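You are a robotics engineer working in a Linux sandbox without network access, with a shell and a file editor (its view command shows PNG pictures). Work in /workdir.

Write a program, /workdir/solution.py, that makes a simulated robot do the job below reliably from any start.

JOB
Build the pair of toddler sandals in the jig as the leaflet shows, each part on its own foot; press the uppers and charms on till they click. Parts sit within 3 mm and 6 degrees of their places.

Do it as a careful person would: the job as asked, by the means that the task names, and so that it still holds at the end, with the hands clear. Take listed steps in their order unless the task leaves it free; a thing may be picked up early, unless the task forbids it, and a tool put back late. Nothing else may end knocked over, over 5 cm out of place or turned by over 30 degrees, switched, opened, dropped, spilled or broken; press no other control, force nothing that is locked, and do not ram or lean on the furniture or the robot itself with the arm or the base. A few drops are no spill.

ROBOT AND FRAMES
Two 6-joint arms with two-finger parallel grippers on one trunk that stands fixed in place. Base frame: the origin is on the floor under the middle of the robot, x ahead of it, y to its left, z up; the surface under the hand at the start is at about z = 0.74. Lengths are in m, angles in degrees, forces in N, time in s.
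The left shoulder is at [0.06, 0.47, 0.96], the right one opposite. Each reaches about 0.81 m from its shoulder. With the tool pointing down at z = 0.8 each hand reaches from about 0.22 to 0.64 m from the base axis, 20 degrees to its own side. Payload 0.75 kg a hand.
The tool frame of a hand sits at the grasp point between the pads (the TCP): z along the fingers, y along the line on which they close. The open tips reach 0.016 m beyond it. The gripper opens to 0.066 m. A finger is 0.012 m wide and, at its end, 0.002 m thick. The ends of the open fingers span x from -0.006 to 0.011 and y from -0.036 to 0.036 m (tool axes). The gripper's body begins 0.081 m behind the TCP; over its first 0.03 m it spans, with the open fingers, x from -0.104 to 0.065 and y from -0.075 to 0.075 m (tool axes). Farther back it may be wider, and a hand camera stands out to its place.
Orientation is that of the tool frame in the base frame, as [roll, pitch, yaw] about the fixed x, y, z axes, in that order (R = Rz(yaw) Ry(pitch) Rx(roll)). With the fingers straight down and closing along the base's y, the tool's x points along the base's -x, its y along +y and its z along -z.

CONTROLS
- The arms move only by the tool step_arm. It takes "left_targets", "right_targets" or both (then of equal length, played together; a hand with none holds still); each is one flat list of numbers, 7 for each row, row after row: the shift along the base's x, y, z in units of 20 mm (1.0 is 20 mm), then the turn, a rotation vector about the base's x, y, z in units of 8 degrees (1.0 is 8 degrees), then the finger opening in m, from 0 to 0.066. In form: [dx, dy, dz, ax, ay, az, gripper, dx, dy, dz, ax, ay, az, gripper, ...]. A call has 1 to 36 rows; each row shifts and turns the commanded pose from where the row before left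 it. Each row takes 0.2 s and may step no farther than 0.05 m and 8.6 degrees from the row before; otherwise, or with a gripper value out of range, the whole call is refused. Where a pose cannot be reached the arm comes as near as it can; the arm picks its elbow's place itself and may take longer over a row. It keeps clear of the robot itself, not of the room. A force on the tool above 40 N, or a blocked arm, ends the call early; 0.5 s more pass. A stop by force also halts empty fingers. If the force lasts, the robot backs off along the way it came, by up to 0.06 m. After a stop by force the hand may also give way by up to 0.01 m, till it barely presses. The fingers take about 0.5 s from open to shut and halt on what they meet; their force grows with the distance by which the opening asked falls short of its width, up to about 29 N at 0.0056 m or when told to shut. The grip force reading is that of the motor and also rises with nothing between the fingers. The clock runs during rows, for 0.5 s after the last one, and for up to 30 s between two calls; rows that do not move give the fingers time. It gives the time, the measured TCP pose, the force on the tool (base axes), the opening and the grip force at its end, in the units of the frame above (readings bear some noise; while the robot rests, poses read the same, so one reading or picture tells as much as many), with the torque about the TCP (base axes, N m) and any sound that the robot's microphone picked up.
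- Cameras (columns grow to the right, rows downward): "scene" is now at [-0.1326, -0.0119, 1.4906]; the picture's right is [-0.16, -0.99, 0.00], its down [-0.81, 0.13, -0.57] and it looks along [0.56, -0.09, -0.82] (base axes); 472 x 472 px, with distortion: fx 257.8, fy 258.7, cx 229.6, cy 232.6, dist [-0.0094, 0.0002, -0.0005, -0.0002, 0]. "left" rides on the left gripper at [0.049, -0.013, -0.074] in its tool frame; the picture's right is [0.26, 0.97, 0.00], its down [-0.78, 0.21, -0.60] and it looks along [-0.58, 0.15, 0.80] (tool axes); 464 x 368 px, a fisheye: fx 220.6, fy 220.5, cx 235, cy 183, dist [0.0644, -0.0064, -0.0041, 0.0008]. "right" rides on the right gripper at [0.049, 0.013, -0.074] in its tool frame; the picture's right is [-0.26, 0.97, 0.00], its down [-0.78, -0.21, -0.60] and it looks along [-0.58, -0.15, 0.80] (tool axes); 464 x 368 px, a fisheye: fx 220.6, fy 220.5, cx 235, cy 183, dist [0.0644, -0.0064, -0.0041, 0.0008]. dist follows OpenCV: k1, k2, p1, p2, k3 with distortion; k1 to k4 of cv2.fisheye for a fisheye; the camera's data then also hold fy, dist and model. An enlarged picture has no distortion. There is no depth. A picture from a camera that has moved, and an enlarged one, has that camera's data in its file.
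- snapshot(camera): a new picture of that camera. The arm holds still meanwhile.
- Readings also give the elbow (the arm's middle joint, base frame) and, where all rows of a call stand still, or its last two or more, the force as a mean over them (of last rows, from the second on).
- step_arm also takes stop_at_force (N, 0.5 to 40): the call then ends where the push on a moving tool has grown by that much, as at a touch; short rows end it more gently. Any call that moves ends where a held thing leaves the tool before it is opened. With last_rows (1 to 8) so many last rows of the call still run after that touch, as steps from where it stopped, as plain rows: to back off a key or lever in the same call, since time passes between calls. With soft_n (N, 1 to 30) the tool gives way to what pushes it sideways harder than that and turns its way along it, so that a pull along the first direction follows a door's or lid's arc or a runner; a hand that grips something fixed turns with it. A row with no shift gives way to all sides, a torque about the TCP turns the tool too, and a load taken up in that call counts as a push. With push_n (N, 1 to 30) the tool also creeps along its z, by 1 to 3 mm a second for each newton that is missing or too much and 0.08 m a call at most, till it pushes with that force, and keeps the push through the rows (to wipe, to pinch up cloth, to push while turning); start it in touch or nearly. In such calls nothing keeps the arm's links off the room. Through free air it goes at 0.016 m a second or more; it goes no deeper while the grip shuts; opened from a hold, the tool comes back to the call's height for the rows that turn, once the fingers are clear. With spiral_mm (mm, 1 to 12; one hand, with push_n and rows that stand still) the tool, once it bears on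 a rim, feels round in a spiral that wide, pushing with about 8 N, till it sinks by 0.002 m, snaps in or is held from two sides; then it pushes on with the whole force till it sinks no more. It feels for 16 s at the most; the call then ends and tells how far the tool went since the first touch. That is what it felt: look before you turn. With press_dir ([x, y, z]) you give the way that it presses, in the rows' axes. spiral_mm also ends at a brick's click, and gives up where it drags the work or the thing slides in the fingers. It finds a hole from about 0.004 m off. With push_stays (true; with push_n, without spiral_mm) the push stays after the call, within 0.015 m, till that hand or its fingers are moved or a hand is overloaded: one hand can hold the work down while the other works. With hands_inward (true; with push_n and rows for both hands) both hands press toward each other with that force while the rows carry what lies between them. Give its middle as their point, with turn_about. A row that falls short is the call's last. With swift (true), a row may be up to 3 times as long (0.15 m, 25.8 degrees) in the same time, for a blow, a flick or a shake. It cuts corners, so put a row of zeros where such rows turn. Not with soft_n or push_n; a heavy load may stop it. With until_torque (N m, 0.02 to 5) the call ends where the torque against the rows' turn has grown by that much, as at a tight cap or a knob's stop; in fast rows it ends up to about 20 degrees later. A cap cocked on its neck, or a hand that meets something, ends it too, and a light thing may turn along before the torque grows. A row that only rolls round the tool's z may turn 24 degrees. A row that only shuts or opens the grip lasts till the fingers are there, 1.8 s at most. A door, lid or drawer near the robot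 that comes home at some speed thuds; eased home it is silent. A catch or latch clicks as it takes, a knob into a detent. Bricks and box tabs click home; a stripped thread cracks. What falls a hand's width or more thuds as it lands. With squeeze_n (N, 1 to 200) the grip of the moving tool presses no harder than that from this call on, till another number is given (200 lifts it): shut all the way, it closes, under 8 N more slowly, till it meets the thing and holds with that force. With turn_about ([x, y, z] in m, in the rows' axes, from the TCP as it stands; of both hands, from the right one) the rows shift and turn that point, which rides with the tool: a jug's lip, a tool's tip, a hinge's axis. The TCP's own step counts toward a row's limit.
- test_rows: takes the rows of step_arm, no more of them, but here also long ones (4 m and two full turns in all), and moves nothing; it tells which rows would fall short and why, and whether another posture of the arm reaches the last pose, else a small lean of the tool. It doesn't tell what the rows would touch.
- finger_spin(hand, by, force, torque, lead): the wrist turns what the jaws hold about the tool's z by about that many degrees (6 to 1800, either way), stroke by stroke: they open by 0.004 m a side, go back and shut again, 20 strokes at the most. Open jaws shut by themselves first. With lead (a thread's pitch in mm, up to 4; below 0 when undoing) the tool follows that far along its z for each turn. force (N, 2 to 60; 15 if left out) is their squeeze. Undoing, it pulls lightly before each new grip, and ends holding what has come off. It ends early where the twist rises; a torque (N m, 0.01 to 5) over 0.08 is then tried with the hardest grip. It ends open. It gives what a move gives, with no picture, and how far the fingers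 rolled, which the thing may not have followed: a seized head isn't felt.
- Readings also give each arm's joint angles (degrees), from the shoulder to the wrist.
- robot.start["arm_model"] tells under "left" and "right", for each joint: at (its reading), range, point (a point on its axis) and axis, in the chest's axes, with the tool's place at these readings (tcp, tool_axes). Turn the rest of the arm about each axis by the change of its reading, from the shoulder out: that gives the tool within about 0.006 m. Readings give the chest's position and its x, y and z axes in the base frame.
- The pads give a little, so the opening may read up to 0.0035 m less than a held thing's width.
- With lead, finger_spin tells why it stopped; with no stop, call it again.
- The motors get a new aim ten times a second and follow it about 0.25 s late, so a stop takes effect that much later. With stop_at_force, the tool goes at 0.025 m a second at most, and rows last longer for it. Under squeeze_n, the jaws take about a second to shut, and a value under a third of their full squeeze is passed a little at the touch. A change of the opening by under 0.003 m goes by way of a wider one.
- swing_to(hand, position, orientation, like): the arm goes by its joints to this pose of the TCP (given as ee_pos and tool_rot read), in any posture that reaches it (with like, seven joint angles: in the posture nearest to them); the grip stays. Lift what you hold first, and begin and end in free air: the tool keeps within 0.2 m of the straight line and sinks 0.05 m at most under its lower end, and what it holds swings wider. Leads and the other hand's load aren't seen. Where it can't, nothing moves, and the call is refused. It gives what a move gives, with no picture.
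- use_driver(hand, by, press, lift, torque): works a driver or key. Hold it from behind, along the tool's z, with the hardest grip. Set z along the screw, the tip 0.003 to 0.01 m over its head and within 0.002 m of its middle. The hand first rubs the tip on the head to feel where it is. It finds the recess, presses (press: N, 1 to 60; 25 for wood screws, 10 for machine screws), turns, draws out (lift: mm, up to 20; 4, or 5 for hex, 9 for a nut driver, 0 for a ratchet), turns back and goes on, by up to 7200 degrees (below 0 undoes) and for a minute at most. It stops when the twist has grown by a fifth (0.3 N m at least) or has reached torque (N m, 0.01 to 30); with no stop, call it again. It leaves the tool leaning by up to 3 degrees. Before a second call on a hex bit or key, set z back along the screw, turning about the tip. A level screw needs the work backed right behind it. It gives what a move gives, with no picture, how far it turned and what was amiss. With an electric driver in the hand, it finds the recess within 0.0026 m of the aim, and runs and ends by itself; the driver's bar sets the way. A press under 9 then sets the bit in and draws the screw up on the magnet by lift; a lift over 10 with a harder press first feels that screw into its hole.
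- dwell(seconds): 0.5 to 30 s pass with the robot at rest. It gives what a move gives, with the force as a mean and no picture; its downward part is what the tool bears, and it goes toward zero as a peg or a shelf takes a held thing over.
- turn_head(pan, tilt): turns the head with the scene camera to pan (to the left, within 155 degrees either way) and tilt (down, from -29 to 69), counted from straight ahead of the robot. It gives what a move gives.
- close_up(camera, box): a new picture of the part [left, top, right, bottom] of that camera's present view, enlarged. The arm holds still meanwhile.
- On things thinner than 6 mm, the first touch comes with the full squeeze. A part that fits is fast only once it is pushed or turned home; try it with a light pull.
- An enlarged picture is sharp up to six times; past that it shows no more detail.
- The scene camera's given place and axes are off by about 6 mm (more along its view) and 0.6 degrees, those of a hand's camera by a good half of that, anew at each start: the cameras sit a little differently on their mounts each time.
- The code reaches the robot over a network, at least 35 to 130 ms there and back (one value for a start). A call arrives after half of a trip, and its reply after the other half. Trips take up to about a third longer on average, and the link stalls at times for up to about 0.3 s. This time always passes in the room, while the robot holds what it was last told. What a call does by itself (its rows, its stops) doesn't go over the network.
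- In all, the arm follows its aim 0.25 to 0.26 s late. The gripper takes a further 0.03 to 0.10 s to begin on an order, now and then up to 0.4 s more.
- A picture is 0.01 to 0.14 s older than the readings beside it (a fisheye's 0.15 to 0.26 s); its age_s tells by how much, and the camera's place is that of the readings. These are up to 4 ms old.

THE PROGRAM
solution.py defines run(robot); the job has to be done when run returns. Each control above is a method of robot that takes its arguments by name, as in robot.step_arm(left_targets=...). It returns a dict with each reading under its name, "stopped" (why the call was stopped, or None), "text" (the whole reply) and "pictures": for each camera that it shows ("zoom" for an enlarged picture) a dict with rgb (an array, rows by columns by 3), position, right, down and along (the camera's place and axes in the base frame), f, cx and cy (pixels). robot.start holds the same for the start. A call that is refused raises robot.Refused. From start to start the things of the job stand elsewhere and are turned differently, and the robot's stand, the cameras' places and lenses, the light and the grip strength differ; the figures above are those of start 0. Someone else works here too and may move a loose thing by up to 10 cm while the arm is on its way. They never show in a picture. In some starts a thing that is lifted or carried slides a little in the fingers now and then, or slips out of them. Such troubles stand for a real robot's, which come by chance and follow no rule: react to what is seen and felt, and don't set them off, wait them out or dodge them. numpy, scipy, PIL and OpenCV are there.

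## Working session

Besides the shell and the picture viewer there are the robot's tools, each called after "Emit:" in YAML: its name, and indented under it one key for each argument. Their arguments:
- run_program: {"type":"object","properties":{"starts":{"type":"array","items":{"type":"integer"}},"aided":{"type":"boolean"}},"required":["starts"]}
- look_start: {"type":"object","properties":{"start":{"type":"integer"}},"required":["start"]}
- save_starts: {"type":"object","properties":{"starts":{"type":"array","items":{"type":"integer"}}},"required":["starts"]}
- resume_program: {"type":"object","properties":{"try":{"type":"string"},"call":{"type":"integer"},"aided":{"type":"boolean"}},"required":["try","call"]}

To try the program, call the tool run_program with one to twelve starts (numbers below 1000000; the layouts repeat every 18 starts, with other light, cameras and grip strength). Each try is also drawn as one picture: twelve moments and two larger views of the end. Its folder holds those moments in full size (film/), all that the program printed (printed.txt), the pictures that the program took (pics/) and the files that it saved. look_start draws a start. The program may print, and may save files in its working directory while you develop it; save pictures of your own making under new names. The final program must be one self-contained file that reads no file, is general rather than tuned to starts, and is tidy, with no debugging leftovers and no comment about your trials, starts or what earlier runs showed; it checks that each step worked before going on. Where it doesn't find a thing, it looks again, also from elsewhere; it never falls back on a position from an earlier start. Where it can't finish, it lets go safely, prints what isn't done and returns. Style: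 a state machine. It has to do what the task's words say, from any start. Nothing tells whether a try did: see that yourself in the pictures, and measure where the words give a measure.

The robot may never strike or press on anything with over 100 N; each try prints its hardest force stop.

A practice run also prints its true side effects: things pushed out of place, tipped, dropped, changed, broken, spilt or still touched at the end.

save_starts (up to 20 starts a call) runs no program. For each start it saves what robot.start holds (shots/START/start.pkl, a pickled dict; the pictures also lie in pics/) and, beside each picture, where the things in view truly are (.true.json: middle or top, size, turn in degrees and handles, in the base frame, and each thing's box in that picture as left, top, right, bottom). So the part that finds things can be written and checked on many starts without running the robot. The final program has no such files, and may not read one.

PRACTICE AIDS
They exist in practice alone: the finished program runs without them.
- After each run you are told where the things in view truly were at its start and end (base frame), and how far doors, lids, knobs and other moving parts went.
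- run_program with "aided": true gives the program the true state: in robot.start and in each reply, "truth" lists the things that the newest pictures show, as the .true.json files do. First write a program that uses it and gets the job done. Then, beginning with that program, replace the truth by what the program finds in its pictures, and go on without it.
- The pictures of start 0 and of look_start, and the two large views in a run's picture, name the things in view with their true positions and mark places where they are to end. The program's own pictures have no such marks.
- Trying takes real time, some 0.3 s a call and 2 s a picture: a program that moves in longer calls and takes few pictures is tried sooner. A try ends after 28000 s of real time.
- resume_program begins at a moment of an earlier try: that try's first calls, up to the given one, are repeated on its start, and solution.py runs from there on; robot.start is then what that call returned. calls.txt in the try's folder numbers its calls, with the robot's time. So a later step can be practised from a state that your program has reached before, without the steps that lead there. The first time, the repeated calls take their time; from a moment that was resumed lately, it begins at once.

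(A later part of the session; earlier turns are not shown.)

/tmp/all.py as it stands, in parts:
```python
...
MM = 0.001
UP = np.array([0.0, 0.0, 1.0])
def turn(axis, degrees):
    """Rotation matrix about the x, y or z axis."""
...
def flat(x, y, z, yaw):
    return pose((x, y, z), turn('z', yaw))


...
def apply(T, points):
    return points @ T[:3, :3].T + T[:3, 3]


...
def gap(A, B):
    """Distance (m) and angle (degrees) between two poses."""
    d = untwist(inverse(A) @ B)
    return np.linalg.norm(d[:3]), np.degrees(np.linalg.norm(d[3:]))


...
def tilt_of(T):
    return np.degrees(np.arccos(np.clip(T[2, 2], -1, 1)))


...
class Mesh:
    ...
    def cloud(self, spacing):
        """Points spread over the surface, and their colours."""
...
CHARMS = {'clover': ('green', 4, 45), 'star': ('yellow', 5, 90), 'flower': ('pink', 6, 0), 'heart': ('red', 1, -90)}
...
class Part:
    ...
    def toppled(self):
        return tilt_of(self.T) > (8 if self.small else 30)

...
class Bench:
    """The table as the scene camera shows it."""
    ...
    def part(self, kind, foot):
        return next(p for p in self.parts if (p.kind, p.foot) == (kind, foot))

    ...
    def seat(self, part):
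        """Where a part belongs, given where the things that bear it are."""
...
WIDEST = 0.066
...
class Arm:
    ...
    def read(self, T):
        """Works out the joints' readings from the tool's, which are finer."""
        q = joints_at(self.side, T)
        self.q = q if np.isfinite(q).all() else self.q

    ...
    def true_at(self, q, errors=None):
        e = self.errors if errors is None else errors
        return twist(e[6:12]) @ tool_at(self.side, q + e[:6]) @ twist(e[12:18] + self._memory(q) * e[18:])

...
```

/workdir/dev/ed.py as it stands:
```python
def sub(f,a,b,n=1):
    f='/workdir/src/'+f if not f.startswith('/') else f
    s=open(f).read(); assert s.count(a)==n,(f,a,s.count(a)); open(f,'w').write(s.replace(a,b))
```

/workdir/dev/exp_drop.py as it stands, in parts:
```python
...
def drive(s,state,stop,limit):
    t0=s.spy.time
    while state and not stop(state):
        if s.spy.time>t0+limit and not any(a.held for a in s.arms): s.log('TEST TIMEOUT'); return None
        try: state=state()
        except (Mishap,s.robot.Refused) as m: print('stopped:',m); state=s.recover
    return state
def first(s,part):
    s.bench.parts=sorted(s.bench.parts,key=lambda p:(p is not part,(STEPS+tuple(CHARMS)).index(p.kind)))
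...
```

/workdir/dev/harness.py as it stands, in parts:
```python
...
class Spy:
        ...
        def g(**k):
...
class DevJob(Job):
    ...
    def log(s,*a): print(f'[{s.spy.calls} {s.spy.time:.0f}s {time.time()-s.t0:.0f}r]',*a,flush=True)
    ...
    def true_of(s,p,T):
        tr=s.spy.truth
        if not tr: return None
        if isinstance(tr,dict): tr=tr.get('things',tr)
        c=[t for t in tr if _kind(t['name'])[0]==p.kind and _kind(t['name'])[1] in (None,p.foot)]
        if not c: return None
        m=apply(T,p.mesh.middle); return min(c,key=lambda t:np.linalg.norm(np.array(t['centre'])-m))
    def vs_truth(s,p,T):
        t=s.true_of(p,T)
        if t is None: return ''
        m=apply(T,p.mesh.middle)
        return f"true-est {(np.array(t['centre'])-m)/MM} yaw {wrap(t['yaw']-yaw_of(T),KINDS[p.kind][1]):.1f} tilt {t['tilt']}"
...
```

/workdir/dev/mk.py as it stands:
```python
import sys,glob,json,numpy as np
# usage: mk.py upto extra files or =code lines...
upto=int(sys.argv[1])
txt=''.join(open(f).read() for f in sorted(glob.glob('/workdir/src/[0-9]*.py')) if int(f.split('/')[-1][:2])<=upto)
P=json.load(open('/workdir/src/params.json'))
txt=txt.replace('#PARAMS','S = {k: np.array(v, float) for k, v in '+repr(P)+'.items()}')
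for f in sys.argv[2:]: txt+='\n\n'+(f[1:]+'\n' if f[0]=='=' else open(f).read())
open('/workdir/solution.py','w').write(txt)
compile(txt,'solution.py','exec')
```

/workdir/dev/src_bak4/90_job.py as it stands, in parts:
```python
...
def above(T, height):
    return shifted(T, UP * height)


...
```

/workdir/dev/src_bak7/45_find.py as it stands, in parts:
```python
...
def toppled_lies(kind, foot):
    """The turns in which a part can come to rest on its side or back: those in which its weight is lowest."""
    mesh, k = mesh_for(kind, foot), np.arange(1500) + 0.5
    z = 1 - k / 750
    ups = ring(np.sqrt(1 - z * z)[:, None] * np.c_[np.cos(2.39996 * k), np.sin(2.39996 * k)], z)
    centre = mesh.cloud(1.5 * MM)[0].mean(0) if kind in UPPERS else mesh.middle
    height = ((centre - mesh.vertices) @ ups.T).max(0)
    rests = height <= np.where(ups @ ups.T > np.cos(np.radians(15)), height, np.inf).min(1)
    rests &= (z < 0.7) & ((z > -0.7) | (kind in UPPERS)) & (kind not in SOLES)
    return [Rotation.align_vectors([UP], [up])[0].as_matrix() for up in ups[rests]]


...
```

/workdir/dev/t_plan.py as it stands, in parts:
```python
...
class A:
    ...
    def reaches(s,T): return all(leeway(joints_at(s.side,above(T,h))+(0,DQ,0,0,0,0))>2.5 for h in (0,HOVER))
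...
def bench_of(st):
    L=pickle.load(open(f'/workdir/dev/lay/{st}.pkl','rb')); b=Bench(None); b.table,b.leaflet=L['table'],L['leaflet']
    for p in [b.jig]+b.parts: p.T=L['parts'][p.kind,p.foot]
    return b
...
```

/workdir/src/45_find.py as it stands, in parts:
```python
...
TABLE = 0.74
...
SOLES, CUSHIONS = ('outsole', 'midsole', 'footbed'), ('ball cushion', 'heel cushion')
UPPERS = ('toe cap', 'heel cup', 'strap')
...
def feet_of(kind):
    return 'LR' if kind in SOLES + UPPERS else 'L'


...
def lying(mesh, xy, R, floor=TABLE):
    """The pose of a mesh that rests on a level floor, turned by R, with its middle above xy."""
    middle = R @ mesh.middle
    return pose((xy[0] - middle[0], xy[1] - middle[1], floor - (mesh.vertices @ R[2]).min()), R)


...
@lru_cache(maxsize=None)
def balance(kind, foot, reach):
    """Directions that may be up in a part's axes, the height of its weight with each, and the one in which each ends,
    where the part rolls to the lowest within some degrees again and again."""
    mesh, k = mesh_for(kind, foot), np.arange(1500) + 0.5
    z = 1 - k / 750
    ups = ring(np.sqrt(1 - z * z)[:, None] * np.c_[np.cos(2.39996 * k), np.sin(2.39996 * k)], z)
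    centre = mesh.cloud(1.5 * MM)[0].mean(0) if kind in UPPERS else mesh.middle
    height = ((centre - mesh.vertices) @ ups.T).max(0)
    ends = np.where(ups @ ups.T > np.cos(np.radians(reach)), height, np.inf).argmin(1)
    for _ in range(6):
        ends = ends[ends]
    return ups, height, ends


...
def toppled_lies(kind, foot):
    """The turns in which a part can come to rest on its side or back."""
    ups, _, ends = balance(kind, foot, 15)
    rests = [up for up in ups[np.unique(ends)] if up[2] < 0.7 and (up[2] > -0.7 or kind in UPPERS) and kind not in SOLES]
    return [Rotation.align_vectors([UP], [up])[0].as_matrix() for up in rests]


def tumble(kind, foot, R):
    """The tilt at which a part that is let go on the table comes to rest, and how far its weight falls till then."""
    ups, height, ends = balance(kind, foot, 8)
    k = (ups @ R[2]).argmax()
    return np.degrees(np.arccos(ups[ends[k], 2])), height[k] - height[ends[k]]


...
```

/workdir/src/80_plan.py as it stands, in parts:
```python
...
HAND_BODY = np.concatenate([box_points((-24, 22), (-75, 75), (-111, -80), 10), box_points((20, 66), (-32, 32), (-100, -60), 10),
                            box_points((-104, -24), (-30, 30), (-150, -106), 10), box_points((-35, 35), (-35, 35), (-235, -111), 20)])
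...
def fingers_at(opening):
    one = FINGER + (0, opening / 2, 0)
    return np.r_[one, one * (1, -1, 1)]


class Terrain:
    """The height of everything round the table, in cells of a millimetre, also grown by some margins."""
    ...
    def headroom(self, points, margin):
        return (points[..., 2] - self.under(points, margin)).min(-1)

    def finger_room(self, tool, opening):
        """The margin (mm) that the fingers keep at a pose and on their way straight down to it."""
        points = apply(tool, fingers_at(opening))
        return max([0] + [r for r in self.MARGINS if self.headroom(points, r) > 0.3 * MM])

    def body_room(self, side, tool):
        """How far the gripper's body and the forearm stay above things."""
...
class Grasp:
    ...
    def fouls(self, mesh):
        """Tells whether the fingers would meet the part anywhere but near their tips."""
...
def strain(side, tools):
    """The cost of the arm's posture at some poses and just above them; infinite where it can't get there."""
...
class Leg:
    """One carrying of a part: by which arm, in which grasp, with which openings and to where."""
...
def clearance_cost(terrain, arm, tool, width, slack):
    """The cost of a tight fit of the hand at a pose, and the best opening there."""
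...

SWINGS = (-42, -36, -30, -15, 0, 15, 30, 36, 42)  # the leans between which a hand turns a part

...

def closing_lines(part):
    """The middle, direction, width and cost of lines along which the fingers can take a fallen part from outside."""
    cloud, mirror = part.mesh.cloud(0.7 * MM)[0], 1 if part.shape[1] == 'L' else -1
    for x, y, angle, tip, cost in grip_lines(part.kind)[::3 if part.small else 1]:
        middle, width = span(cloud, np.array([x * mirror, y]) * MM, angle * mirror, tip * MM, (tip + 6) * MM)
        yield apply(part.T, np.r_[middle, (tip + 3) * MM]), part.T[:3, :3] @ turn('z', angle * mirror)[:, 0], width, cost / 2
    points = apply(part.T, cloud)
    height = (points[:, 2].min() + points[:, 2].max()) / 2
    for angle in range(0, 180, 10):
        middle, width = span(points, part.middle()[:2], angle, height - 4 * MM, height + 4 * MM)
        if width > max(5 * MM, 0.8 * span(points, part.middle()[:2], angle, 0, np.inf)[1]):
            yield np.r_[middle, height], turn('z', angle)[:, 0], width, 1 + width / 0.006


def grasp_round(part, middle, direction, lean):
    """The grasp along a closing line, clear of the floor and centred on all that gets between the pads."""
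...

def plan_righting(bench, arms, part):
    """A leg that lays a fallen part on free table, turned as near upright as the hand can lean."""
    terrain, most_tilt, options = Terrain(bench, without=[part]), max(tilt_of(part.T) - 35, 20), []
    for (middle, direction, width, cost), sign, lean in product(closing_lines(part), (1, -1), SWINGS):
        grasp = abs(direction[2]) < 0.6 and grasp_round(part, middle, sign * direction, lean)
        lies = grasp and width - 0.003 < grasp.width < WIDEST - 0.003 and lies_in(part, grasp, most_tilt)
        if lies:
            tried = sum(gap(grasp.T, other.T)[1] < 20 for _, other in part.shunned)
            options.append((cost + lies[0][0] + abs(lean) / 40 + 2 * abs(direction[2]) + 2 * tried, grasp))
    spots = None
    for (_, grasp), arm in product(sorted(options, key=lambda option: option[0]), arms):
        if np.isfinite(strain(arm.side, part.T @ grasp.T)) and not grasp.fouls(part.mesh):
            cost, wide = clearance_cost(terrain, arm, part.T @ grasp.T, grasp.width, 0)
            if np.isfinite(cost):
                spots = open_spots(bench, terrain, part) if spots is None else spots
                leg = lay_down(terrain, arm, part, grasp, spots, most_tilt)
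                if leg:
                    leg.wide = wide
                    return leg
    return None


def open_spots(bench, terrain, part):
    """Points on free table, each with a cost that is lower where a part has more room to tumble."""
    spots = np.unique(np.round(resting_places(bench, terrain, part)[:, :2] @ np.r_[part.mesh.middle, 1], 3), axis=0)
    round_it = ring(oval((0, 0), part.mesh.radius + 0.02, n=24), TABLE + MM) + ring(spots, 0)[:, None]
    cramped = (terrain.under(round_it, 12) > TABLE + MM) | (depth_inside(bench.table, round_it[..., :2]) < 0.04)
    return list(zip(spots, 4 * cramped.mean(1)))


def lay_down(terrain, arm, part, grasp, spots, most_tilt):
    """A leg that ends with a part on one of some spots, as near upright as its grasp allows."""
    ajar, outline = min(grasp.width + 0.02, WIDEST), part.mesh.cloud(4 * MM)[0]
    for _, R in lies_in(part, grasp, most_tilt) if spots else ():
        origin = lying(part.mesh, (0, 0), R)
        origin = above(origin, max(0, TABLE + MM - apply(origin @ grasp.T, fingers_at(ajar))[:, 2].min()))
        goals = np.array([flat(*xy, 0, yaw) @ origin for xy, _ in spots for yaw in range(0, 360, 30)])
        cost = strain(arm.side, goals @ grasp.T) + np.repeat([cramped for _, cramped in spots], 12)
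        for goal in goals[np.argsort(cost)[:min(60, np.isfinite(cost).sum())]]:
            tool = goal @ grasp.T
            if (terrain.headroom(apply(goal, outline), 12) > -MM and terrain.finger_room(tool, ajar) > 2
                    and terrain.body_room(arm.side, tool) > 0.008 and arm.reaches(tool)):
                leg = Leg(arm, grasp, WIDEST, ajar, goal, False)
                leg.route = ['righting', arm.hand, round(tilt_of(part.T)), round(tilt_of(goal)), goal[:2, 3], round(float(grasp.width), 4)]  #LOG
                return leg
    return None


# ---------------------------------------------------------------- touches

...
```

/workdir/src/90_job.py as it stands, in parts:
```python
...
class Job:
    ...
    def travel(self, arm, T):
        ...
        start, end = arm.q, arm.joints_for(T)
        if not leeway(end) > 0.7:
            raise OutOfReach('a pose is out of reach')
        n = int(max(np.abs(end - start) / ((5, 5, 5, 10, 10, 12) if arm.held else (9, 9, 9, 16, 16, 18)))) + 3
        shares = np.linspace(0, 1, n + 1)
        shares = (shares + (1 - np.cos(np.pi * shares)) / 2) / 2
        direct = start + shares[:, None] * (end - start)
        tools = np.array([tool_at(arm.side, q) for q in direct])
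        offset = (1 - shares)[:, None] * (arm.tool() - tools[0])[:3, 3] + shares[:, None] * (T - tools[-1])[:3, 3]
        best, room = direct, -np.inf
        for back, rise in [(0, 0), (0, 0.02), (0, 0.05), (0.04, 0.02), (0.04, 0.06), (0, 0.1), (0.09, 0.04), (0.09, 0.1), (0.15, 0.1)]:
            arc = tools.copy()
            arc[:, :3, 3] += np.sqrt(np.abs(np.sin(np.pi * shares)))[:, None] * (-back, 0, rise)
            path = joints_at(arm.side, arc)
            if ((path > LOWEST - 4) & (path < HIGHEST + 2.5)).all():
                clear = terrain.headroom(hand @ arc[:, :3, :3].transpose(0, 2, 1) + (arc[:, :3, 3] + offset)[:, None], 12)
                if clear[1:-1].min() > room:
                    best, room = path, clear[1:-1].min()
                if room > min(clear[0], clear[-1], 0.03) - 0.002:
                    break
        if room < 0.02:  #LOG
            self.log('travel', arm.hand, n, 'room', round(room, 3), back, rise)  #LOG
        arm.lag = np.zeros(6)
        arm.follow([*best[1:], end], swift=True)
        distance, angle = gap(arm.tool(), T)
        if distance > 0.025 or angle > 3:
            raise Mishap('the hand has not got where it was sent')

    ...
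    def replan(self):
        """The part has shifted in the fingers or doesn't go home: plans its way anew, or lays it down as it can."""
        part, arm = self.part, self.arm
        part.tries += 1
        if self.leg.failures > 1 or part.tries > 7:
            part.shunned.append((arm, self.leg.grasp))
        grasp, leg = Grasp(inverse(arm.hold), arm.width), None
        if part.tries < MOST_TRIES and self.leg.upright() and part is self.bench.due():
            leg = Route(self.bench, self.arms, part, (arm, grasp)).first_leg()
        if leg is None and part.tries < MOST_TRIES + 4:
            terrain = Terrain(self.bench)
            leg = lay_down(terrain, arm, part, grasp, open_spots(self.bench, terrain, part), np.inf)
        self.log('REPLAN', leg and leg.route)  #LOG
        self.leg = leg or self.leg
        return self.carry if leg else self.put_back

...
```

View /tmp/a.png

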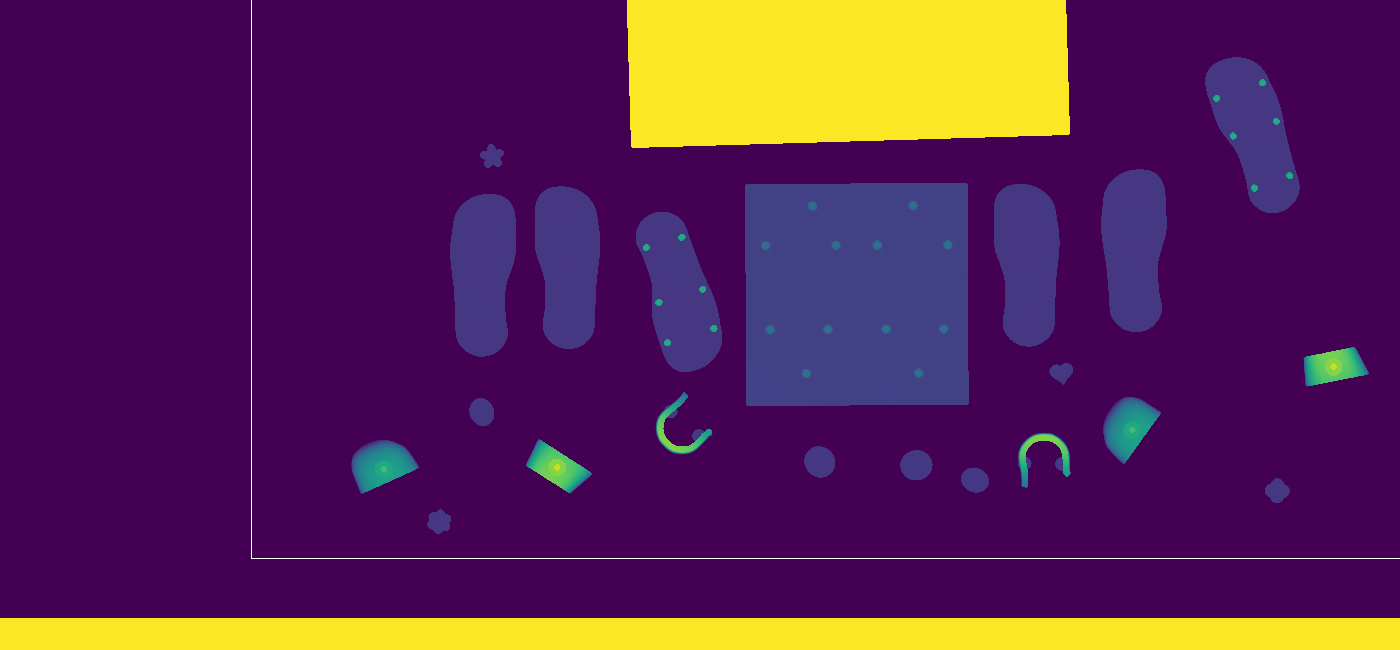

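```bash
cd /workdir && cat > /tmp/e1.py <<'EOF'
exec(open('/workdir/dev/ed.py').read())
sub('90_job.py','''        offset = (1 - shares)[:, None] * (arm.tool() - tools[0])[:3, 3] + shares[:, None] * (T - tools[-1])[:3, 3]
        best, room = direct, -np.inf
''','''        best, least = direct, np.inf
''')
sub('90_job.py','''                clear = terrain.headroom(hand @ arc[:, :3, :3].transpose(0, 2, 1) + (arc[:, :3, 3] + offset)[:, None], 12)
                if clear[1:-1].min() > room:
                    best, room = path, clear[1:-1].min()
                if room > min(clear[0], clear[-1], 0.03) - 0.002:
                    break
        if room < 0.02:  #LOG
            self.log('travel', arm.hand, n, 'room', round(room, 3), back, rise)  #LOG
''','''                room = np.array([terrain.headroom(apply(arm.true_at(q), hand), 12) for q in path])
                lacking = np.clip(np.clip(min(room[0], room[-1]), 0.012, 0.03) - 0.002 - room[1:-1], 0, 0.05).sum()
                if lacking < least:
                    best, least = path, lacking
                if not lacking:
                    break
        if least:  #LOG
            self.log('travel', arm.hand, n, 'lacking', round(least, 3), np.round(room, 3))  #LOG
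''')
sub('45_find.py','''    """The tilt at which a part that is let go on the table comes to rest, and how far its weight falls till then."""
    ups, height, ends = balance(kind, foot, 8)
    k = (ups @ R[2]).argmax()
    return np.degrees(np.arccos(ups[ends[k], 2])), height[k] - height[ends[k]]
''','''    """The tilt at which a part comes to rest at worst when it is let go about in a turn, and how far its weight falls till then."""
    ups, height, ends = balance(kind, foot, 8)
    nearness = ups @ R[2]
    rests = ends[nearness > np.cos(np.radians(12))]
    worst = rests[ups[rests, 2].argmin()]
    return np.degrees(np.arccos(ups[worst, 2])), height[nearness.argmax()] - height[worst]
''')
s=open('/workdir/src/80_plan.py').read()
a=s.index('SWINGS = (-42'); b=s.index('def closing_lines')
s=s[:a]+'''SWINGS = (-60, -54, -48, -42, -36, -30, -15, 0, 15, 30, 36, 42, 48, 54, 60)  # the leans between which a hand turns a part


def lean_cost(lean):
    return abs(lean) / 40 + (max(abs(lean) - 36, 0) / 12) ** 2


def let_go_at(part, grasp, R):
    """The pose over the origin at which a part is let go in some turn with the hand clear of the table, and its fall from there."""
    T = lying(part.mesh, (0, 0), R)
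    fingers, body = (apply(T @ grasp.T, points)[:, 2].min() for points in (fingers_at(WIDEST), HAND_BODY))
    fall = max(0, TABLE + MM - fingers, TABLE + 0.013 - body)
    return above(T, fall), fall


def lies_in(part, grasp, most_tilt):
    """The poses at which a hand that closes level can let a part go so that it ends under some tilt, with costs; the best first."""
    lies = []
    for lean in SWINGS:
        R = turn('y', 180 + lean) @ grasp.T[:3, :3].T
        tilt, roll = tumble(*part.shape, R)
        if tilt < most_tilt:
            T, fall = let_go_at(part, grasp, R)
            if fall < 0.016:
                lies.append((tilt / 10 + roll / 0.004 + fall / 0.002 + tilt_of(R) / 10 + lean_cost(lean), T))
    return sorted(lies, key=lambda lie: lie[0])


'''+s[b:]
a=s.index('def plan_righting'); b=s.index('def open_spots')
s=s[:a]+'''def plan_righting(bench, arms, part):
    """A leg that lays a fallen part on free table, turned as near upright as the hand can lean.

    Where no hand gets at it for that, the leg lays it down as it lies, but so that a hand does."""
    terrain, most_tilt, options = Terrain(bench, without=[part]), max(tilt_of(part.T) - 35, 20), []
    for (middle, direction, width, cost), sign, lean in product(closing_lines(part), (1, -1), SWINGS):
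        grasp = abs(direction[2]) < 0.6 and grasp_round(part, middle, sign * direction, lean)
        if grasp and width - 0.003 < grasp.width < WIDEST - 0.003 and apply(part.T @ grasp.T, HAND_BODY)[:, 2].min() > TABLE + 0.012:
            tried = sum(gap(grasp.T, other.T)[1] < 20 for _, other in part.shunned)
            grasp.cost = cost + lean_cost(lean) + 2 * abs(direction[2]) + 2 * tried
            options.append((grasp, lies_in(part, grasp, most_tilt)))
    options = [(grasp, lies) for grasp, lies in options if not grasp.fouls(part.mesh)]
    righting = sorted((option for option in options if option[1]), key=lambda option: option[0].cost + option[1][0][0])
    spots = open_spots(bench, terrain, part)

    def first_leg(options, then=None):
        for (grasp, lies), arm in product(options, arms):
            if np.isfinite(strain(arm.side, part.T @ grasp.T)):
                cost, wide = clearance_cost(terrain, arm, part.T @ grasp.T, grasp.width, 0)
                leg = np.isfinite(cost) and lay_down(terrain, arm, part, grasp, lies, spots, then)
                if leg:
                    leg.wide = wide
                    return leg
        return None

    leg = first_leg(righting)
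    if leg is None and righting and part.toppled():
        unturned = [(grasp, [(0, let_go_at(part, grasp, part.T[:3, :3])[0])]) for grasp, _ in options]
        leg = first_leg(sorted(unturned, key=lambda option: option[0].cost), then=righting[0][0])
    return leg


'''+s[b:]
a=s.index('def lay_down'); b=s.index('# ---------------------------------------------------------------- touches')
s=s[:a]+'''def lay_down(terrain, arm, part, grasp, lies, spots, then=None):
    """A leg that ends with a part in the best possible of some lies on one of some spots; also within reach of a grasp `then`."""
    ajar, outline = min(grasp.width + 0.02, WIDEST), part.mesh.cloud(4 * MM)[0]
    grasps = [grasp] + [then] * bool(then)
    for _, lie in lies if spots else ():
        goals = np.array([flat(*xy, 0, yaw) @ lie for xy, _ in spots for yaw in range(0, 360, 30)])
        cost = sum(strain(arm.side, goals @ g.T) for g in grasps) + np.repeat([cramped for _, cramped in spots], 12)
        for goal in goals[np.argsort(cost)[:min(60, np.isfinite(cost).sum())]]:
            if terrain.headroom(apply(goal, outline), 12) > -MM and all(
                    terrain.finger_room(tool, ajar) > 2 and terrain.body_room(arm.side, tool) > 0.008 and arm.reaches(tool)
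                    for tool in (goal @ g.T for g in grasps)):
                leg = Leg(arm, grasp, WIDEST, ajar, goal, False)
                leg.route = ['righting', arm.hand, round(tilt_of(part.T)), round(tilt_of(goal)), goal[:2, 3], round(float(grasp.width), 4), 'leans', *(round(np.degrees(np.arcsin((T @ grasp.T)[2, 0]))) for T in (part.T, goal)), 'fall', round((apply(goal, part.mesh.vertices)[:, 2].min() - TABLE) / MM)]  #LOG
                return leg
    return None


'''+s[b:]
open('/workdir/src/80_plan.py','w').write(s)
sub('90_job.py','''            leg = lay_down(terrain, arm, part, grasp, open_spots(self.bench, terrain, part), np.inf)''','''            leg = lay_down(terrain, arm, part, grasp, lies_in(part, grasp, np.inf), open_spots(self.bench, terrain, part))''')
EOF
python3 /tmp/e1.py && cat > dev/t_right2.py <<'EOF'
exec(open('/workdir/dev/t_plan.py').read().split("if __name__")[0])
arms=[A('left'),A('right')]; rng=np.random.default_rng(int(sys.argv[1]))
for st in map(int,sys.argv[1:2]):
  b=bench_of(st)
  for p in b.parts:
    if p.T is None: p.T=b.seat(p)
    if p.kind in SOLES+CUSHIONS: p.T=b.seat(p); p.state='placed'
  for kind,foot in (('toe cap','R'),('strap','L'),('heel cup','L'),('star','L'),('heart','R'),('ball cushion','L')):
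    p=b.part(kind,foot); keep=p.T; lies=toppled_lies(*p.shape)
    if kind in CHARMS: lies=lies[:1]+[turn('y',180)]
    if kind=='ball cushion': lies=lies[:1]
    spots=open_spots(b,Terrain(b,without=[p]),p)
    for R in lies:
        out=[]; t0=time.time()
        for _ in range(int(sys.argv[2])):
            xy=[s for s,c in spots if c<1 and 0.3<s[0]<0.6]; xy=xy[rng.integers(len(xy))]
            p.T=lying(p.mesh,xy,turn('z',rng.uniform(0,360))@R); seq=''
            for k in range(4):
                leg=plan_righting(b,arms,p)
                if not leg: seq+='NONE%s'%np.round(p.T[:2,3],2); break
                r=leg.route; seq+=f'{r[3]}({r[7]},{r[8]}{",f%d"%r[10] if r[10] else ""})'
                ups,h,ends=balance(*p.shape,8); Rg=leg.goal[:3,:3]; up=ups[ends[(ups@Rg[2]).argmax()]]
                if up[2]>0.95: break
                p.T=lying(p.mesh,apply(leg.goal,p.mesh.middle)[:2],Rotation.align_vectors([UP],[Rg@up])[0].as_matrix()@Rg); seq+='>'
            out.append(seq)
        print(st,kind,round(tilt_of(R)),np.round(R[2],1),' | '.join(out),round((time.time()-t0)/len(out),1),flush=True)
    p.T=keep
EOF
(python3 dev/t_right2.py 1 6 > /tmp/r1.txt 2>&1 &); python3 dev/t_right2.py 7 6; sleep 15; cat /tmp/r1.txt
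```

```text
7 toe cap 91 [ 0.  1. -0.] 37(-30,42) | 19(-36,36) | 43(0,-48,f1) | 19(-36,36) | 25(-54,36) | 25(-30,36) 1.0
7 toe cap 137 [-0.  -0.7 -0.7] 41(-48,48) | 41(-48,48) | 41(-48,48) | 41(-42,54,f7) | 41(-48,48) | 117(48,-54)>25(30,-36) 1.1
7 strap 90 [ 0. -1.  0.] 6(-42,42) | 6(-42,42,f3) | 36(0,-54,f8)>3(-30,0) | 18(36,-36) | 9(-48,36) | 6(-42,42,f3) 1.3
7 strap 91 [ 0.  1. -0.] 13(-36,42) | 14(42,-36) | 28(15,-48,f1)>1(36,0) | 28(15,-48,f1)>1(36,0) | 13(-36,42) | 13(36,-42,f1) 1.3
7 strap 146 [-0.6  0.1 -0.8] 91(34,-48)>6(-42,42,f3) | 95(34,-42)>28(15,-48,f1)>1(36,0) | 95(34,-42)>28(15,-48,f1)>1(36,0) | 96(-42,42)>33(-15,42)>3(0,30,f1) | 95(34,-42)>28(15,-48,f1)>1(36,0) | 91(-38,42)>18(-36,36) 2.3
7 strap 148 [ 0.5 -0.1 -0.9] 93(-35,42)>18(-36,36) | 93(30,-48)>6(-42,42,f3) | 93(35,-42)>6(-42,42,f3) | 93(35,-42)>18(-30,42) | 99(35,-42)>28(15,-48,f1)>1(36,0) | 93(-35,42)>18(-36,36) 1.5
7 strap 155 [-0.   0.4 -0.9] 107(0,-48)>13(-36,42) | 89(30,-36)>42(-36,42) | 89(30,-36)>42(36,-42) | 89(36,-30)>91(-15,-15)>13(-36,42) | 89(30,-36)>13(30,-48,f5) | 89(30,-36)>13(30,-48,f5) 2.2
7 heel cup 89 [ 0.2 -1.   0. ] 89(-30,-30)>1(-46,42) | 5(40,-42) | 41(0,48) | 1(-46,42) | 44(-15,-60) | 5(40,-42) 1.3
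7 heel cup 93 [-0.1  1.  -0. ] 9(-42,42) | 30(-15,48) | 16(-30,48) | 30(-15,48) | 93(-15,-15)>3(-48,42) | 93(-15,-15)>3(-48,42) 1.5
7 heel cup 158 [-0.  -0.4 -0.9] 106(48,-48)>30(-15,48) | 86(-36,36)>26(-15,48) | 86(36,-36)>11(29,-48) | 112(-42,48)>9(-48,42) | 86(-36,36)>5(40,-42) | 86(-36,36)>26(-15,48) 2.2
7 star 89 [ 0.6 -0.8  0. ] 17(-34,36,f1) | 17(-34,36,f1) | 17(-34,36,f1) | 17(-29,36) | 17(-34,36,f1) | 17(-34,36,f1) 0.8
7 star 180 [-0.  0. -1.] NONE[ 0.59 -0.02] | 96(-42,42)>32(-14,42) | 96(42,-42)>17(-34,36,f1) | 96(-42,42)>19(-34,36,f1) | 96(-42,42)>32(-14,42) | 96(-42,42)>18(-34,36,f1) 1.6
7 heart 88 [0.7 0.7 0. ] 22(-30,36,f2) | 16(-36,36,f2) | 22(29,-36,f1) | 88(-48,-48)>16(-35,36,f1) | 22(-30,36,f2) | 16(-35,36,f1) 0.9
7 heart 180 [-0.  0. -1.] 108(36,-36)>28(-29,36) | 108(36,-36,f1)>31(-15,42) | 102(-36,42)>18(29,-36) | 108(-36,36)>31(-15,42) | 96(-42,42)>18(-29,36) | 102(-36,42)>16(-35,36,f1) 1.7
7 ball cushion 90 [ 1.  -0.1  0. ] 12(-36,42) | 12(-36,42) | 48(0,42) | 12(-36,42) | 48(0,42) | 48(0,42) 0.5
1 toe cap 91 [ 0.  1. -0.] 25(30,-36) | 19(-36,36) | 43(0,-48,f1) | 43(0,48,f2) | 25(30,-36) | 19(-36,36) 1.0
1 toe cap 137 [-0.  -0.7 -0.7] 41(-48,48) | 41(48,-48) | 117(-54,48)>19(-36,36) | 41(48,-48) | 41(-48,48) | 41(48,-48) 1.1
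1 strap 90 [ 0. -1.  0.] 18(-30,42) | 6(-42,42,f3) | 6(-42,42,f3) | 6(-42,42,f3) | 18(-30,42) | 90(15,15)>6(-42,42,f3) 1.4
1 strap 91 [ 0.  1. -0.] 28(15,-48,f1)>1(-36,0) | 13(-36,42) | 13(-36,42) | 13(-36,42) | 28(15,-48,f1)>1(-36,0) | 13(-36,42) 1.5
1 strap 146 [-0.6  0.1 -0.8] 95(34,-42)>13(-36,42) | 91(-38,42)>18(-36,36) | 91(-38,42)>33(-15,42)>3(-30,0) | 95(34,-42)>13(-36,42) | 95(-34,42)>13(-36,42) | 95(34,-42)>13(-36,42) 1.8
1 strap 148 [ 0.5 -0.1 -0.9] 93(35,-42)>18(30,-42) | 99(35,-42)>13(-36,42) | 99(35,-42)>13(-36,42) | 99(35,-42)>13(-36,42) | 99(35,-42)>13(-36,42) | 93(-35,42)>33(-15,42)>3(-15,15) 1.6
1 strap 155 [-0.   0.4 -0.9] 89(30,-36)>13(-36,42) | 89(30,-36)>13(-36,42) | 89(30,-36)>13(-36,42) | 89(30,-36)>13(-36,42) | 89(30,-36)>13(-36,42) | 98(-15,42)>13(-36,42) 2.0
1 heel cup 89 [ 0.2 -1.   0. ] 5(40,-42) | 1(-46,42) | 1(-46,42) | 1(-46,42) | 1(-46,42) | 38(-36,48) 1.0
1 heel cup 93 [-0.1  1.  -0. ] 3(-48,42) | 3(-48,42) | 3(-48,42) | 9(-42,42) | 10(-36,48) | 15(36,-42) 1.1
1 heel cup 158 [-0.  -0.4 -0.9] 86(36,-36)>26(-15,48) | 106(48,-48)>9(-42,42) | 86(-36,36)>26(-15,48) | 106(48,-48)>9(42,-42) | 86(-36,36)>26(-15,48) | 86(-36,36)>11(35,-42) 2.2
1 star 89 [ 0.6 -0.8  0. ] 23(-29,36) | 23(28,-36) | 17(-34,36,f1) | 17(-34,36,f1) | 32(-15,42) | 23(34,-30) 0.8
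1 star 180 [-0.  0. -1.] 96(42,-42)>17(-34,36,f1) | 96(-42,42)>25(28,-36) | 96(-42,42)>17(-34,36,f1) | 96(-42,42)>18(-34,36,f1) | 96(-42,42)>18(-34,36,f1) | 96(-42,42)>18(-34,36,f1) 1.7
1 heart 88 [0.7 0.7 0. ] 16(-35,36,f1) | 46(0,42) | 16(-35,36,f1) | 16(-35,36,f1) | 22(29,-36,f1) | 31(-15,42) 0.8
1 heart 180 [-0.  0. -1.] 108(-36,36)>16(-35,36,f1) | 108(-36,36)>16(-35,36,f1) | 108(-36,36)>16(-35,36,f1) | 108(-36,36)>28(-29,36) | 108(-36,36)>16(-35,36,f1) | 108(-36,36)>16(-35,36,f1) 1.8
1 ball cushion 90 [ 1.  -0.1  0. ] 18(-30,42) | 12(36,-42,f1) | 12(-36,42) | 12(-36,42) | 12(-36,42) | 12(-36,42) 0.6
```

```bash
cd /workdir && cat > /tmp/e1.py <<'EOF'
exec(open('/workdir/dev/ed.py').read())
sub('45_find.py','''def balance(kind, foot, reach):
    """Directions that may be up in a part's axes, the height of its weight with each, and the one in which each ends,
    where the part rolls to the lowest within some degrees again and again."""''','''def balance(kind, foot):
    """Directions that may be up in a part's axes, the height of its weight with each, and the one in which each ends
    when the part rolls to the lowest one near by again and again."""''')
sub('45_find.py','np.cos(np.radians(reach)), height','np.cos(np.radians(15)), height')
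sub('45_find.py','balance(kind, foot, 15)','balance(kind, foot)')
sub('45_find.py','balance(kind, foot, 8)','balance(kind, foot)')
sub('45_find.py','rests = ends[nearness > np.cos(np.radians(12))]','rests = ends[nearness > np.cos(np.radians(15))]')
EOF
python3 /tmp/e1.py; sed -i 's/balance(\*p.shape,8)/balance(*p.shape)/' dev/t_right2.py
cat > /tmp/t2.py <<'EOF'
exec(open('/workdir/dev/t_state.py').read())
for kind in UPPERS+('star','heart','flower','clover','ball cushion','heel cushion','midsole','outsole'):
  for foot in feet_of(kind):
    print(kind,foot,[round(tilt_of(R)) for R in toppled_lies(kind,foot)])
    out=[];last=None
    for a in range(-180,180,2):
        e=round(tumble(kind,foot,turn('x',a))[0])
        if e!=last: out.append((a,e)); last=e
    print('    ',out)
EOF
python3 /tmp/t2.py; (python3 dev/t_right2.py 1 6 > /tmp/r1.txt 2>&1 &); python3 dev/t_right2.py 7 6; sleep 15; cat /tmp/r1.txt
```

```text
toe cap L [91, 140]
     [(-180, 140), (-44, 2), (38, 91), (112, 140)]
toe cap R [91, 137]
     [(-180, 137), (-42, 2), (38, 91), (112, 137)]
heel cup L [89, 93, 158]
     [(-180, 158), (-84, 89), (-44, 2), (34, 93), (136, 158)]
heel cup R [93, 94, 158]
     [(-180, 158), (-78, 93), (-42, 2), (34, 94), (132, 158)]
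strap L [90, 91, 146, 148, 155]
     [(-180, 155), (-170, 148), (-164, 146), (-162, 90), (-16, 2), (18, 91), (128, 155)]
strap R [90, 91, 146, 147, 155]
     [(-180, 155), (-172, 147), (-162, 90), (-16, 2), (10, 91), (128, 155)]
star L [89, 90, 91, 92, 93]
     [(-180, 178), (-96, 93), (-56, 89), (-54, 2), (54, 91), (98, 178)]
heart L [88, 90, 94]
     [(-180, 178), (-100, 90), (-54, 2), (50, 94), (100, 178)]
flower L [89, 90, 90, 91, 91, 93]
     [(-180, 178), (-96, 90), (-54, 2), (54, 91), (98, 178)]
clover L [88, 90, 90, 91]
     [(-180, 178), (-100, 90), (-54, 2), (54, 91), (102, 178)]
ball cushion L [90, 90]
     [(-180, 178), (-86, 90), (-66, 2), (66, 90), (88, 178)]
heel cushion L [90, 90]
     [(-180, 178), (-88, 90), (-58, 2), (62, 90), (92, 178)]
midsole L []
     [(-180, 175), (-76, 91), (-72, 2), (76, 175)]
midsole R []
     [(-180, 175), (-74, 2), (76, 175)]
outsole L []
     [(-180, 178), (-66, 2), (68, 102), (70, 178)]
outsole R []
     [(-180, 178), (-66, 2), (68, 178)]
7 toe cap 91 [ 0.  1. -0.] 37(-30,42) | 19(-36,36) | 37(0,-54,f11) | 19(-36,36) | 25(-54,36) | 25(-30,36) 1.1
7 toe cap 137 [-0.  -0.7 -0.7] 41(-48,48) | 41(-48,48) | 41(-48,48) | 41(-42,54,f7) | 41(-48,48) | 137(0,0)>41(-48,48) 1.1
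7 strap 90 [ 0. -1.  0.] 6(-42,42) | 12(-36,42,f1) | 90(0,0)>12(-36,42,f1) | 12(36,-42,f2) | 9(-48,36) | 12(-36,42,f1) 1.3
7 strap 91 [ 0.  1. -0.] 13(-36,42) | 14(42,-36) | 22(30,-54) | 19(-30,48) | 13(-36,42) | 13(36,-42,f1) 1.1
7 strap 146 [-0.6  0.1 -0.8] 91(34,-48)>12(-36,42,f1) | 95(34,-42)>21(30,-54) | 95(34,-42)>21(30,-54) | 96(-42,42)>28(-36,42) | 95(34,-42)>21(30,-54) | 91(-38,42)>12(-36,42,f1) 1.9
7 strap 148 [ 0.5 -0.1 -0.9] 93(-35,42)>12(-36,42,f1) | 93(30,-48)>12(-36,42,f1) | 93(35,-42)>12(-36,42,f1) | 93(35,-42)>12(-30,48,f7) | 99(35,-42)>21(30,-54) | 93(-35,42)>12(-36,42,f1) 1.6
7 strap 155 [-0.   0.4 -0.9] 107(0,-48)>13(-36,42) | 89(30,-36)>40(48,-48) | 89(30,-36)>40(48,-48) | 89(36,-30)>91(-15,-15)>13(-36,42) | 89(30,-36)>13(30,-48,f5) | 89(30,-36)>13(30,-48,f5) 2.1
7 heel cup 89 [ 0.2 -1.   0. ] 89(-30,-30)>1(-46,42) | 5(40,-42) | 41(0,48) | 1(-46,42) | 44(-15,-60,f7) | 5(40,-42) 1.3
7 heel cup 93 [-0.1  1.  -0. ] 9(-42,42) | 30(-15,48) | 16(-30,48) | 30(-15,48) | 93(-15,-15)>3(-48,42) | 93(-15,-15)>3(-48,42) 1.6
7 heel cup 158 [-0.  -0.4 -0.9] 106(48,-48)>30(-15,48) | 80(-42,36)>26(-15,48) | 80(36,-42)>12(-48,42) | 112(42,-48)>30(-15,48) | 80(-42,36)>1(-46,42) | 80(-42,36)>26(-15,48) 2.5
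7 star 89 [ 0.6 -0.8  0. ] 17(-34,36,f1) | 17(-34,36,f1) | 17(-34,36,f1) | 17(-29,36) | 17(-34,36,f1) | 17(-34,36,f1) 0.9
7 star 180 [-0.  0. -1.] NONE[ 0.59 -0.02] | 96(-42,42)>32(-14,42) | 96(42,-42)>47(0,42) | 96(-42,42)>17(-34,36,f1) | 96(-42,42)>17(-34,36,f1) | 96(-42,42)>18(-34,36,f1) 1.8
7 heart 88 [0.7 0.7 0. ] 22(-30,36,f2) | 16(-36,36,f2) | 22(29,-36,f1) | 88(-48,-48)>16(-35,36,f1) | 22(-30,36,f2) | 16(-35,36,f1) 1.0
7 heart 180 [-0.  0. -1.] 96(42,-42)>33(-15,42) | 96(-42,42)>18(-29,36) | 96(42,-42)>18(-24,42) | 102(-36,42,f1)>16(-35,36,f1) | 96(-42,42)>18(-29,36) | 102(-36,42)>16(-35,36,f1) 1.9
7 ball cushion 90 [ 1.  -0.1  0. ] 12(-36,42) | 12(-36,42) | 48(0,42) | 12(-36,42) | 48(0,42) | 48(0,42) 0.5
1 toe cap 91 [ 0.  1. -0.] 25(30,-36) | 19(-36,36) | 37(0,-54,f11) | 91(0,0)>19(-36,36) | 25(30,-36) | 19(-36,36) 1.2
1 toe cap 137 [-0.  -0.7 -0.7] 41(-48,48) | 41(48,-48) | 137(0,0)>41(-48,48) | 41(48,-48) | 41(-48,48) | 41(48,-48) 1.1
1 strap 90 [ 0. -1.  0.] 12(-30,48,f7) | 12(-36,42,f1) | 12(-36,42,f1) | 12(-36,42,f1) | 12(-30,48,f7) | 90(15,15)>12(-36,42,f1) 1.3
1 strap 91 [ 0.  1. -0.] 28(30,-54) | 13(-36,42) | 13(-36,42) | 13(-36,42) | 7(42,-42) | 13(-36,42) 1.2
1 strap 146 [-0.6  0.1 -0.8] 95(34,-42)>13(-36,42) | 91(-38,42)>12(-36,42,f1) | 91(-38,42)>23(-30,48) | 95(34,-42)>13(-36,42) | 95(-34,42)>13(-36,42) | 95(34,-42)>13(-36,42) 1.7
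1 strap 148 [ 0.5 -0.1 -0.9] 93(35,-42)>12(30,-48,f5) | 99(35,-42)>13(-36,42) | 99(35,-42)>13(-36,42) | 99(35,-42)>13(-36,42) | 99(35,-42)>13(-36,42) | 93(-35,42)>23(-36,42) 1.6
1 strap 155 [-0.   0.4 -0.9] 89(30,-36)>13(-36,42) | 89(30,-36)>13(-36,42) | 89(30,-36)>13(-36,42) | 89(30,-36)>13(-36,42) | 89(30,-36)>13(-36,42) | 98(-15,42)>13(-36,42) 2.0
1 heel cup 89 [ 0.2 -1.   0. ] 5(40,-42) | 1(-46,42) | 1(-46,42) | 1(-46,42) | 1(-46,42) | 39(-36,42) 1.1
1 heel cup 93 [-0.1  1.  -0. ] 3(-48,42) | 3(-48,42) | 3(-48,42) | 9(-42,42) | 10(-36,48) | 15(36,-42) 1.1
1 heel cup 158 [-0.  -0.4 -0.9] 80(42,-36)>26(-15,48) | 106(48,-48)>9(-42,42) | 80(-42,36)>26(-15,48) | 106(48,-48)>9(42,-42) | 80(-42,36)>26(-15,48) | 80(-42,36)>41(0,48) 2.6
1 star 89 [ 0.6 -0.8  0. ] 23(-29,36) | 23(28,-36) | 17(-34,36,f1) | 17(-34,36,f1) | 32(-15,42) | 23(34,-30) 0.9
1 star 180 [-0.  0. -1.] 96(-42,42)>23(-29,36) | 96(-42,42)>23(-29,36) | 96(-42,42)>23(-29,36) | 96(-42,42)>23(-29,36) | 96(-42,42)>23(-29,36) | 96(-42,42)>18(-34,36,f1) 1.9
1 heart 88 [0.7 0.7 0. ] 16(-35,36,f1) | 40(0,48,f3) | 16(-35,36,f1) | 16(-35,36,f1) | 22(29,-36,f1) | 31(-15,42) 0.9
1 heart 180 [-0.  0. -1.] 102(-36,42,f1)>16(-35,36,f1) | 102(-36,42,f1)>22(29,-36,f1) | 102(-36,42,f1)>16(-35,36,f1) | 108(-36,36)>28(-29,36) | 102(-36,42,f1)>22(29,-36,f1) | 102(-36,42,f1)>16(-35,36,f1) 1.9
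1 ball cushion 90 [ 1.  -0.1  0. ] 18(-30,42) | 12(36,-42,f1) | 12(-36,42) | 12(-36,42) | 12(-36,42) | 12(-36,42) 0.6
```

```bash
cd /workdir && cat > dev/exp_e.py <<'EOF'
RNG=np.random.default_rng(5)
def rest_of(part,R):
    ups,h,ends=balance(*part.shape); near=ups@R[2]; return ups[ends[near>np.cos(np.radians(10))]]
def plan_topple(s,part,up,spin=False):
    global strain
    b=s.bench; ter=Terrain(b,without=[part]); now=np.degrees(np.arccos(np.clip(part.T[2,:3]@up,-1,1))); opts=[]
    for (middle,direction,width,cost),sign,lean in product(closing_lines(part),(1,-1),(-42,-30,0,30,42)):
        g=abs(direction[2])<0.6 and grasp_round(part,middle,sign*direction,lean)
        if not(g and width-0.003<g.width<WIDEST-0.003) or g.fouls(part.mesh): continue
        if spin: opts.append((cost+abs(lean)/10,g,let_go_at(part,g,part.T[:3,:3])[0])); continue
        for l2 in SWINGS[2:-2]:
            R=turn('y',180+l2)@g.T[:3,:3].T; d=np.degrees(np.arccos(np.clip(rest_of(part,R)@up,-1,1))).max(); T,fall=let_go_at(part,g,R)
            if d<now-30 and fall<0.012: opts.append((d/5+cost+lean_cost(lean)+lean_cost(l2),g,T))
    spots=[(xy,c+RNG.uniform(0,2)) for xy,c in open_spots(b,ter,part) if c<1.5 and xy[0]>0.3 and abs(xy[1])<0.5]
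    for (_,g,T),arm in product(sorted(opts,key=lambda o:o[0]),s.arms):
        if np.isfinite(strain(arm.side,part.T@g.T)):
            c,wide=clearance_cost(ter,arm,part.T@g.T,g.width,0)
            if not np.isfinite(c): continue
            real=strain; strain=lambda side,t:0.3*real(side,t)+RNG.uniform(0,3,t.shape[:-2])
            leg=lay_down(ter,arm,part,g,[(0,T)],spots); strain=real
            if leg: leg.wide=wide; return leg
def knock(s,kind,foot,which,spin):
    part=s.bench.part(kind,foot); first(s,part); s.part=part
    if part.T is None: return
    lies=toppled_lies(*part.shape)+[turn('y',180)]*part.small
    up=min(lies,key=lambda R:abs(tilt_of(R)-which)+RNG.uniform(0,3))[2]; s.log('TEST',part.name,up,spin)
    for k in range(5):
        if part.T is None: break
        there=part.T[2,:3]@up>0.9
        if there and not spin: break
        s.leg=plan_topple(s,part,up,there); s.log('KNOCK',s.leg and s.leg.route)
        if not s.leg: break
        spin=spin and not there; part.last_seen=part.middle()
        drive(s,s.approach,lambda st:st==s.choose,150)
    t=part.T is not None and s.true_of(part,part.T); s.log('DROPPED',part.name,t and (t['centre'],t['tilt']))
    part.state,part.fallen,part.T,part.tries,part.shunned='loose',True,None,0,[]
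    st=drive(s,s.search,lambda st:st==s.approach and len(s.leg.route[0])==5 or st==s.finish,300)
    s.log('RESULT',part.name,st and st.__name__,part.tries,part.T is not None and s.vs_truth(part,part.T)); part.misses=0
def SCRIPT(s):
    global RNG
    b=s.bench; k=int(abs(b.jig.T[0,3])*1e6); RNG=np.random.default_rng(k); Bench.seat=nominal
    f='LR'[k%2]; g='RL'[k%2]
    for t in [('toe cap',f,140,False),('toe cap',g,140,True),('strap',f,90,True),('heel cup',f,158,False),('strap',g,147,False),(('star','L'),('flower','R'))[k%2]+(180,False),('heel cup',g,93,True)]:
        if s.spy.time<1050: knock(s,*t)
EOF
python3 dev/mk.py 99 dev/harness.py dev/exp_drop.py dev/exp_e.py "=LIMIT=3000"
cat > /tmp/t5.py <<'EOF'
exec(open('/workdir/dev/t_plan.py').read().split("if __name__")[0])
exec(open('/workdir/dev/exp_e.py').read())
class S_: pass
s=S_(); s.arms=[A('left'),A('right')]; s.bench=b=bench_of(3)
for kind,foot,which in (('toe cap','L',140),('strap','L',90),('heel cup','L',158),('strap','R',147),('star','L',180)):
    p=b.part(kind,foot); keep=p.T
    up=min(toppled_lies(*p.shape)+[turn('y',180)]*p.small,key=lambda R:abs(tilt_of(R)-which))[2]
    for k in range(4):
        there=p.T[2,:3]@up>0.9; t=time.time()
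        leg=plan_topple(s,p,up,there); print(kind,there,leg and leg.route,round(time.time()-t,1))
        if not leg or there: break
        Rg=leg.goal[:3,:3]; u=rest_of(p,Rg)[0]
        p.T=lying(p.mesh,apply(leg.goal,p.mesh.middle)[:2],Rotation.align_vectors([UP],[Rg@u])[0].as_matrix()@Rg)
    p.T=keep
EOF
python3 /tmp/t5.py
```

```text
Traceback (most recent call last):
  File "/tmp/t5.py", line 7, in <module>
    up=min(toppled_lies(*p.shape)+[turn('y',180)]*p.small,key=lambda R:abs(tilt_of(R)-which))[2]
                                  ~~~~~~~~~~~~~~~^~~~~~~~
TypeError: can't multiply sequence by non-int of type 'numpy.bool'
```

```bash
cd /workdir && sed -i 's/\]\*part.small/]*int(part.small)/' dev/exp_e.py && sed -i 's/\]\*p.small/]*int(p.small)/' /tmp/t5.py && python3 dev/mk.py 99 dev/harness.py dev/exp_drop.py dev/exp_e.py "=LIMIT=3000" && python3 /tmp/t5.py
```

```text
toe cap False ['righting', 'right', 0, 66, array([ 0.36, -0.47]), 0.0612, 'leans', 30, -36, 'fall', 0] 1.7
toe cap True ['righting', 'right', 140, 140, array([ 0.35, -0.45]), 0.0615, 'leans', 0, 0, 'fall', 0] 0.4
strap False ['righting', 'left', 0, 45, array([0.45, 0.35]), 0.0594, 'leans', 30, -15, 'fall', 0] 0.4
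strap True ['righting', 'left', 90, 90, array([0.34, 0.37]), 0.0571, 'leans', 0, 0, 'fall', 0] 0.4
heel cup False ['righting', 'right', 0, 66, array([ 0.34, -0.24]), 0.049, 'leans', 30, -36, 'fall', 0] 1.1
heel cup False ['righting', 'right', 89, 119, array([ 0.35, -0.36]), 0.0495, 'leans', 0, -30, 'fall', 0] 0.8
heel cup True ['righting', 'right', 158, 158, array([ 0.35, -0.23]), 0.0496, 'leans', 0, 0, 'fall', 0] 0.6
strap False ['righting', 'right', 0, 45, array([ 0.36, -0.36]), 0.0593, 'leans', 30, -15, 'fall', 0] 0.6
strap False ['righting', 'right', 90, 119, array([ 0.46, -0.46]), 0.0503, 'leans', -30, 42, 'fall', 0] 0.8
strap True ['righting', 'right', 147, 147, array([ 0.37, -0.22]), 0.0589, 'leans', 0, 0, 'fall', 0] 0.3
star False ['righting', 'right', 0, 72, array([ 0.35, -0.21]), 0.0207, 'leans', 30, -42, 'fall', 0] 0.8
star False ['righting', 'right', 90, 120, array([ 0.36, -0.21]), 0.0208, 'leans', 0, -30, 'fall', 0] 0.7
star True ['righting', 'right', 178, 178, array([ 0.35, -0.35]), 0.0208, 'leans', 0, 0, 'fall', 0] 0.3
```

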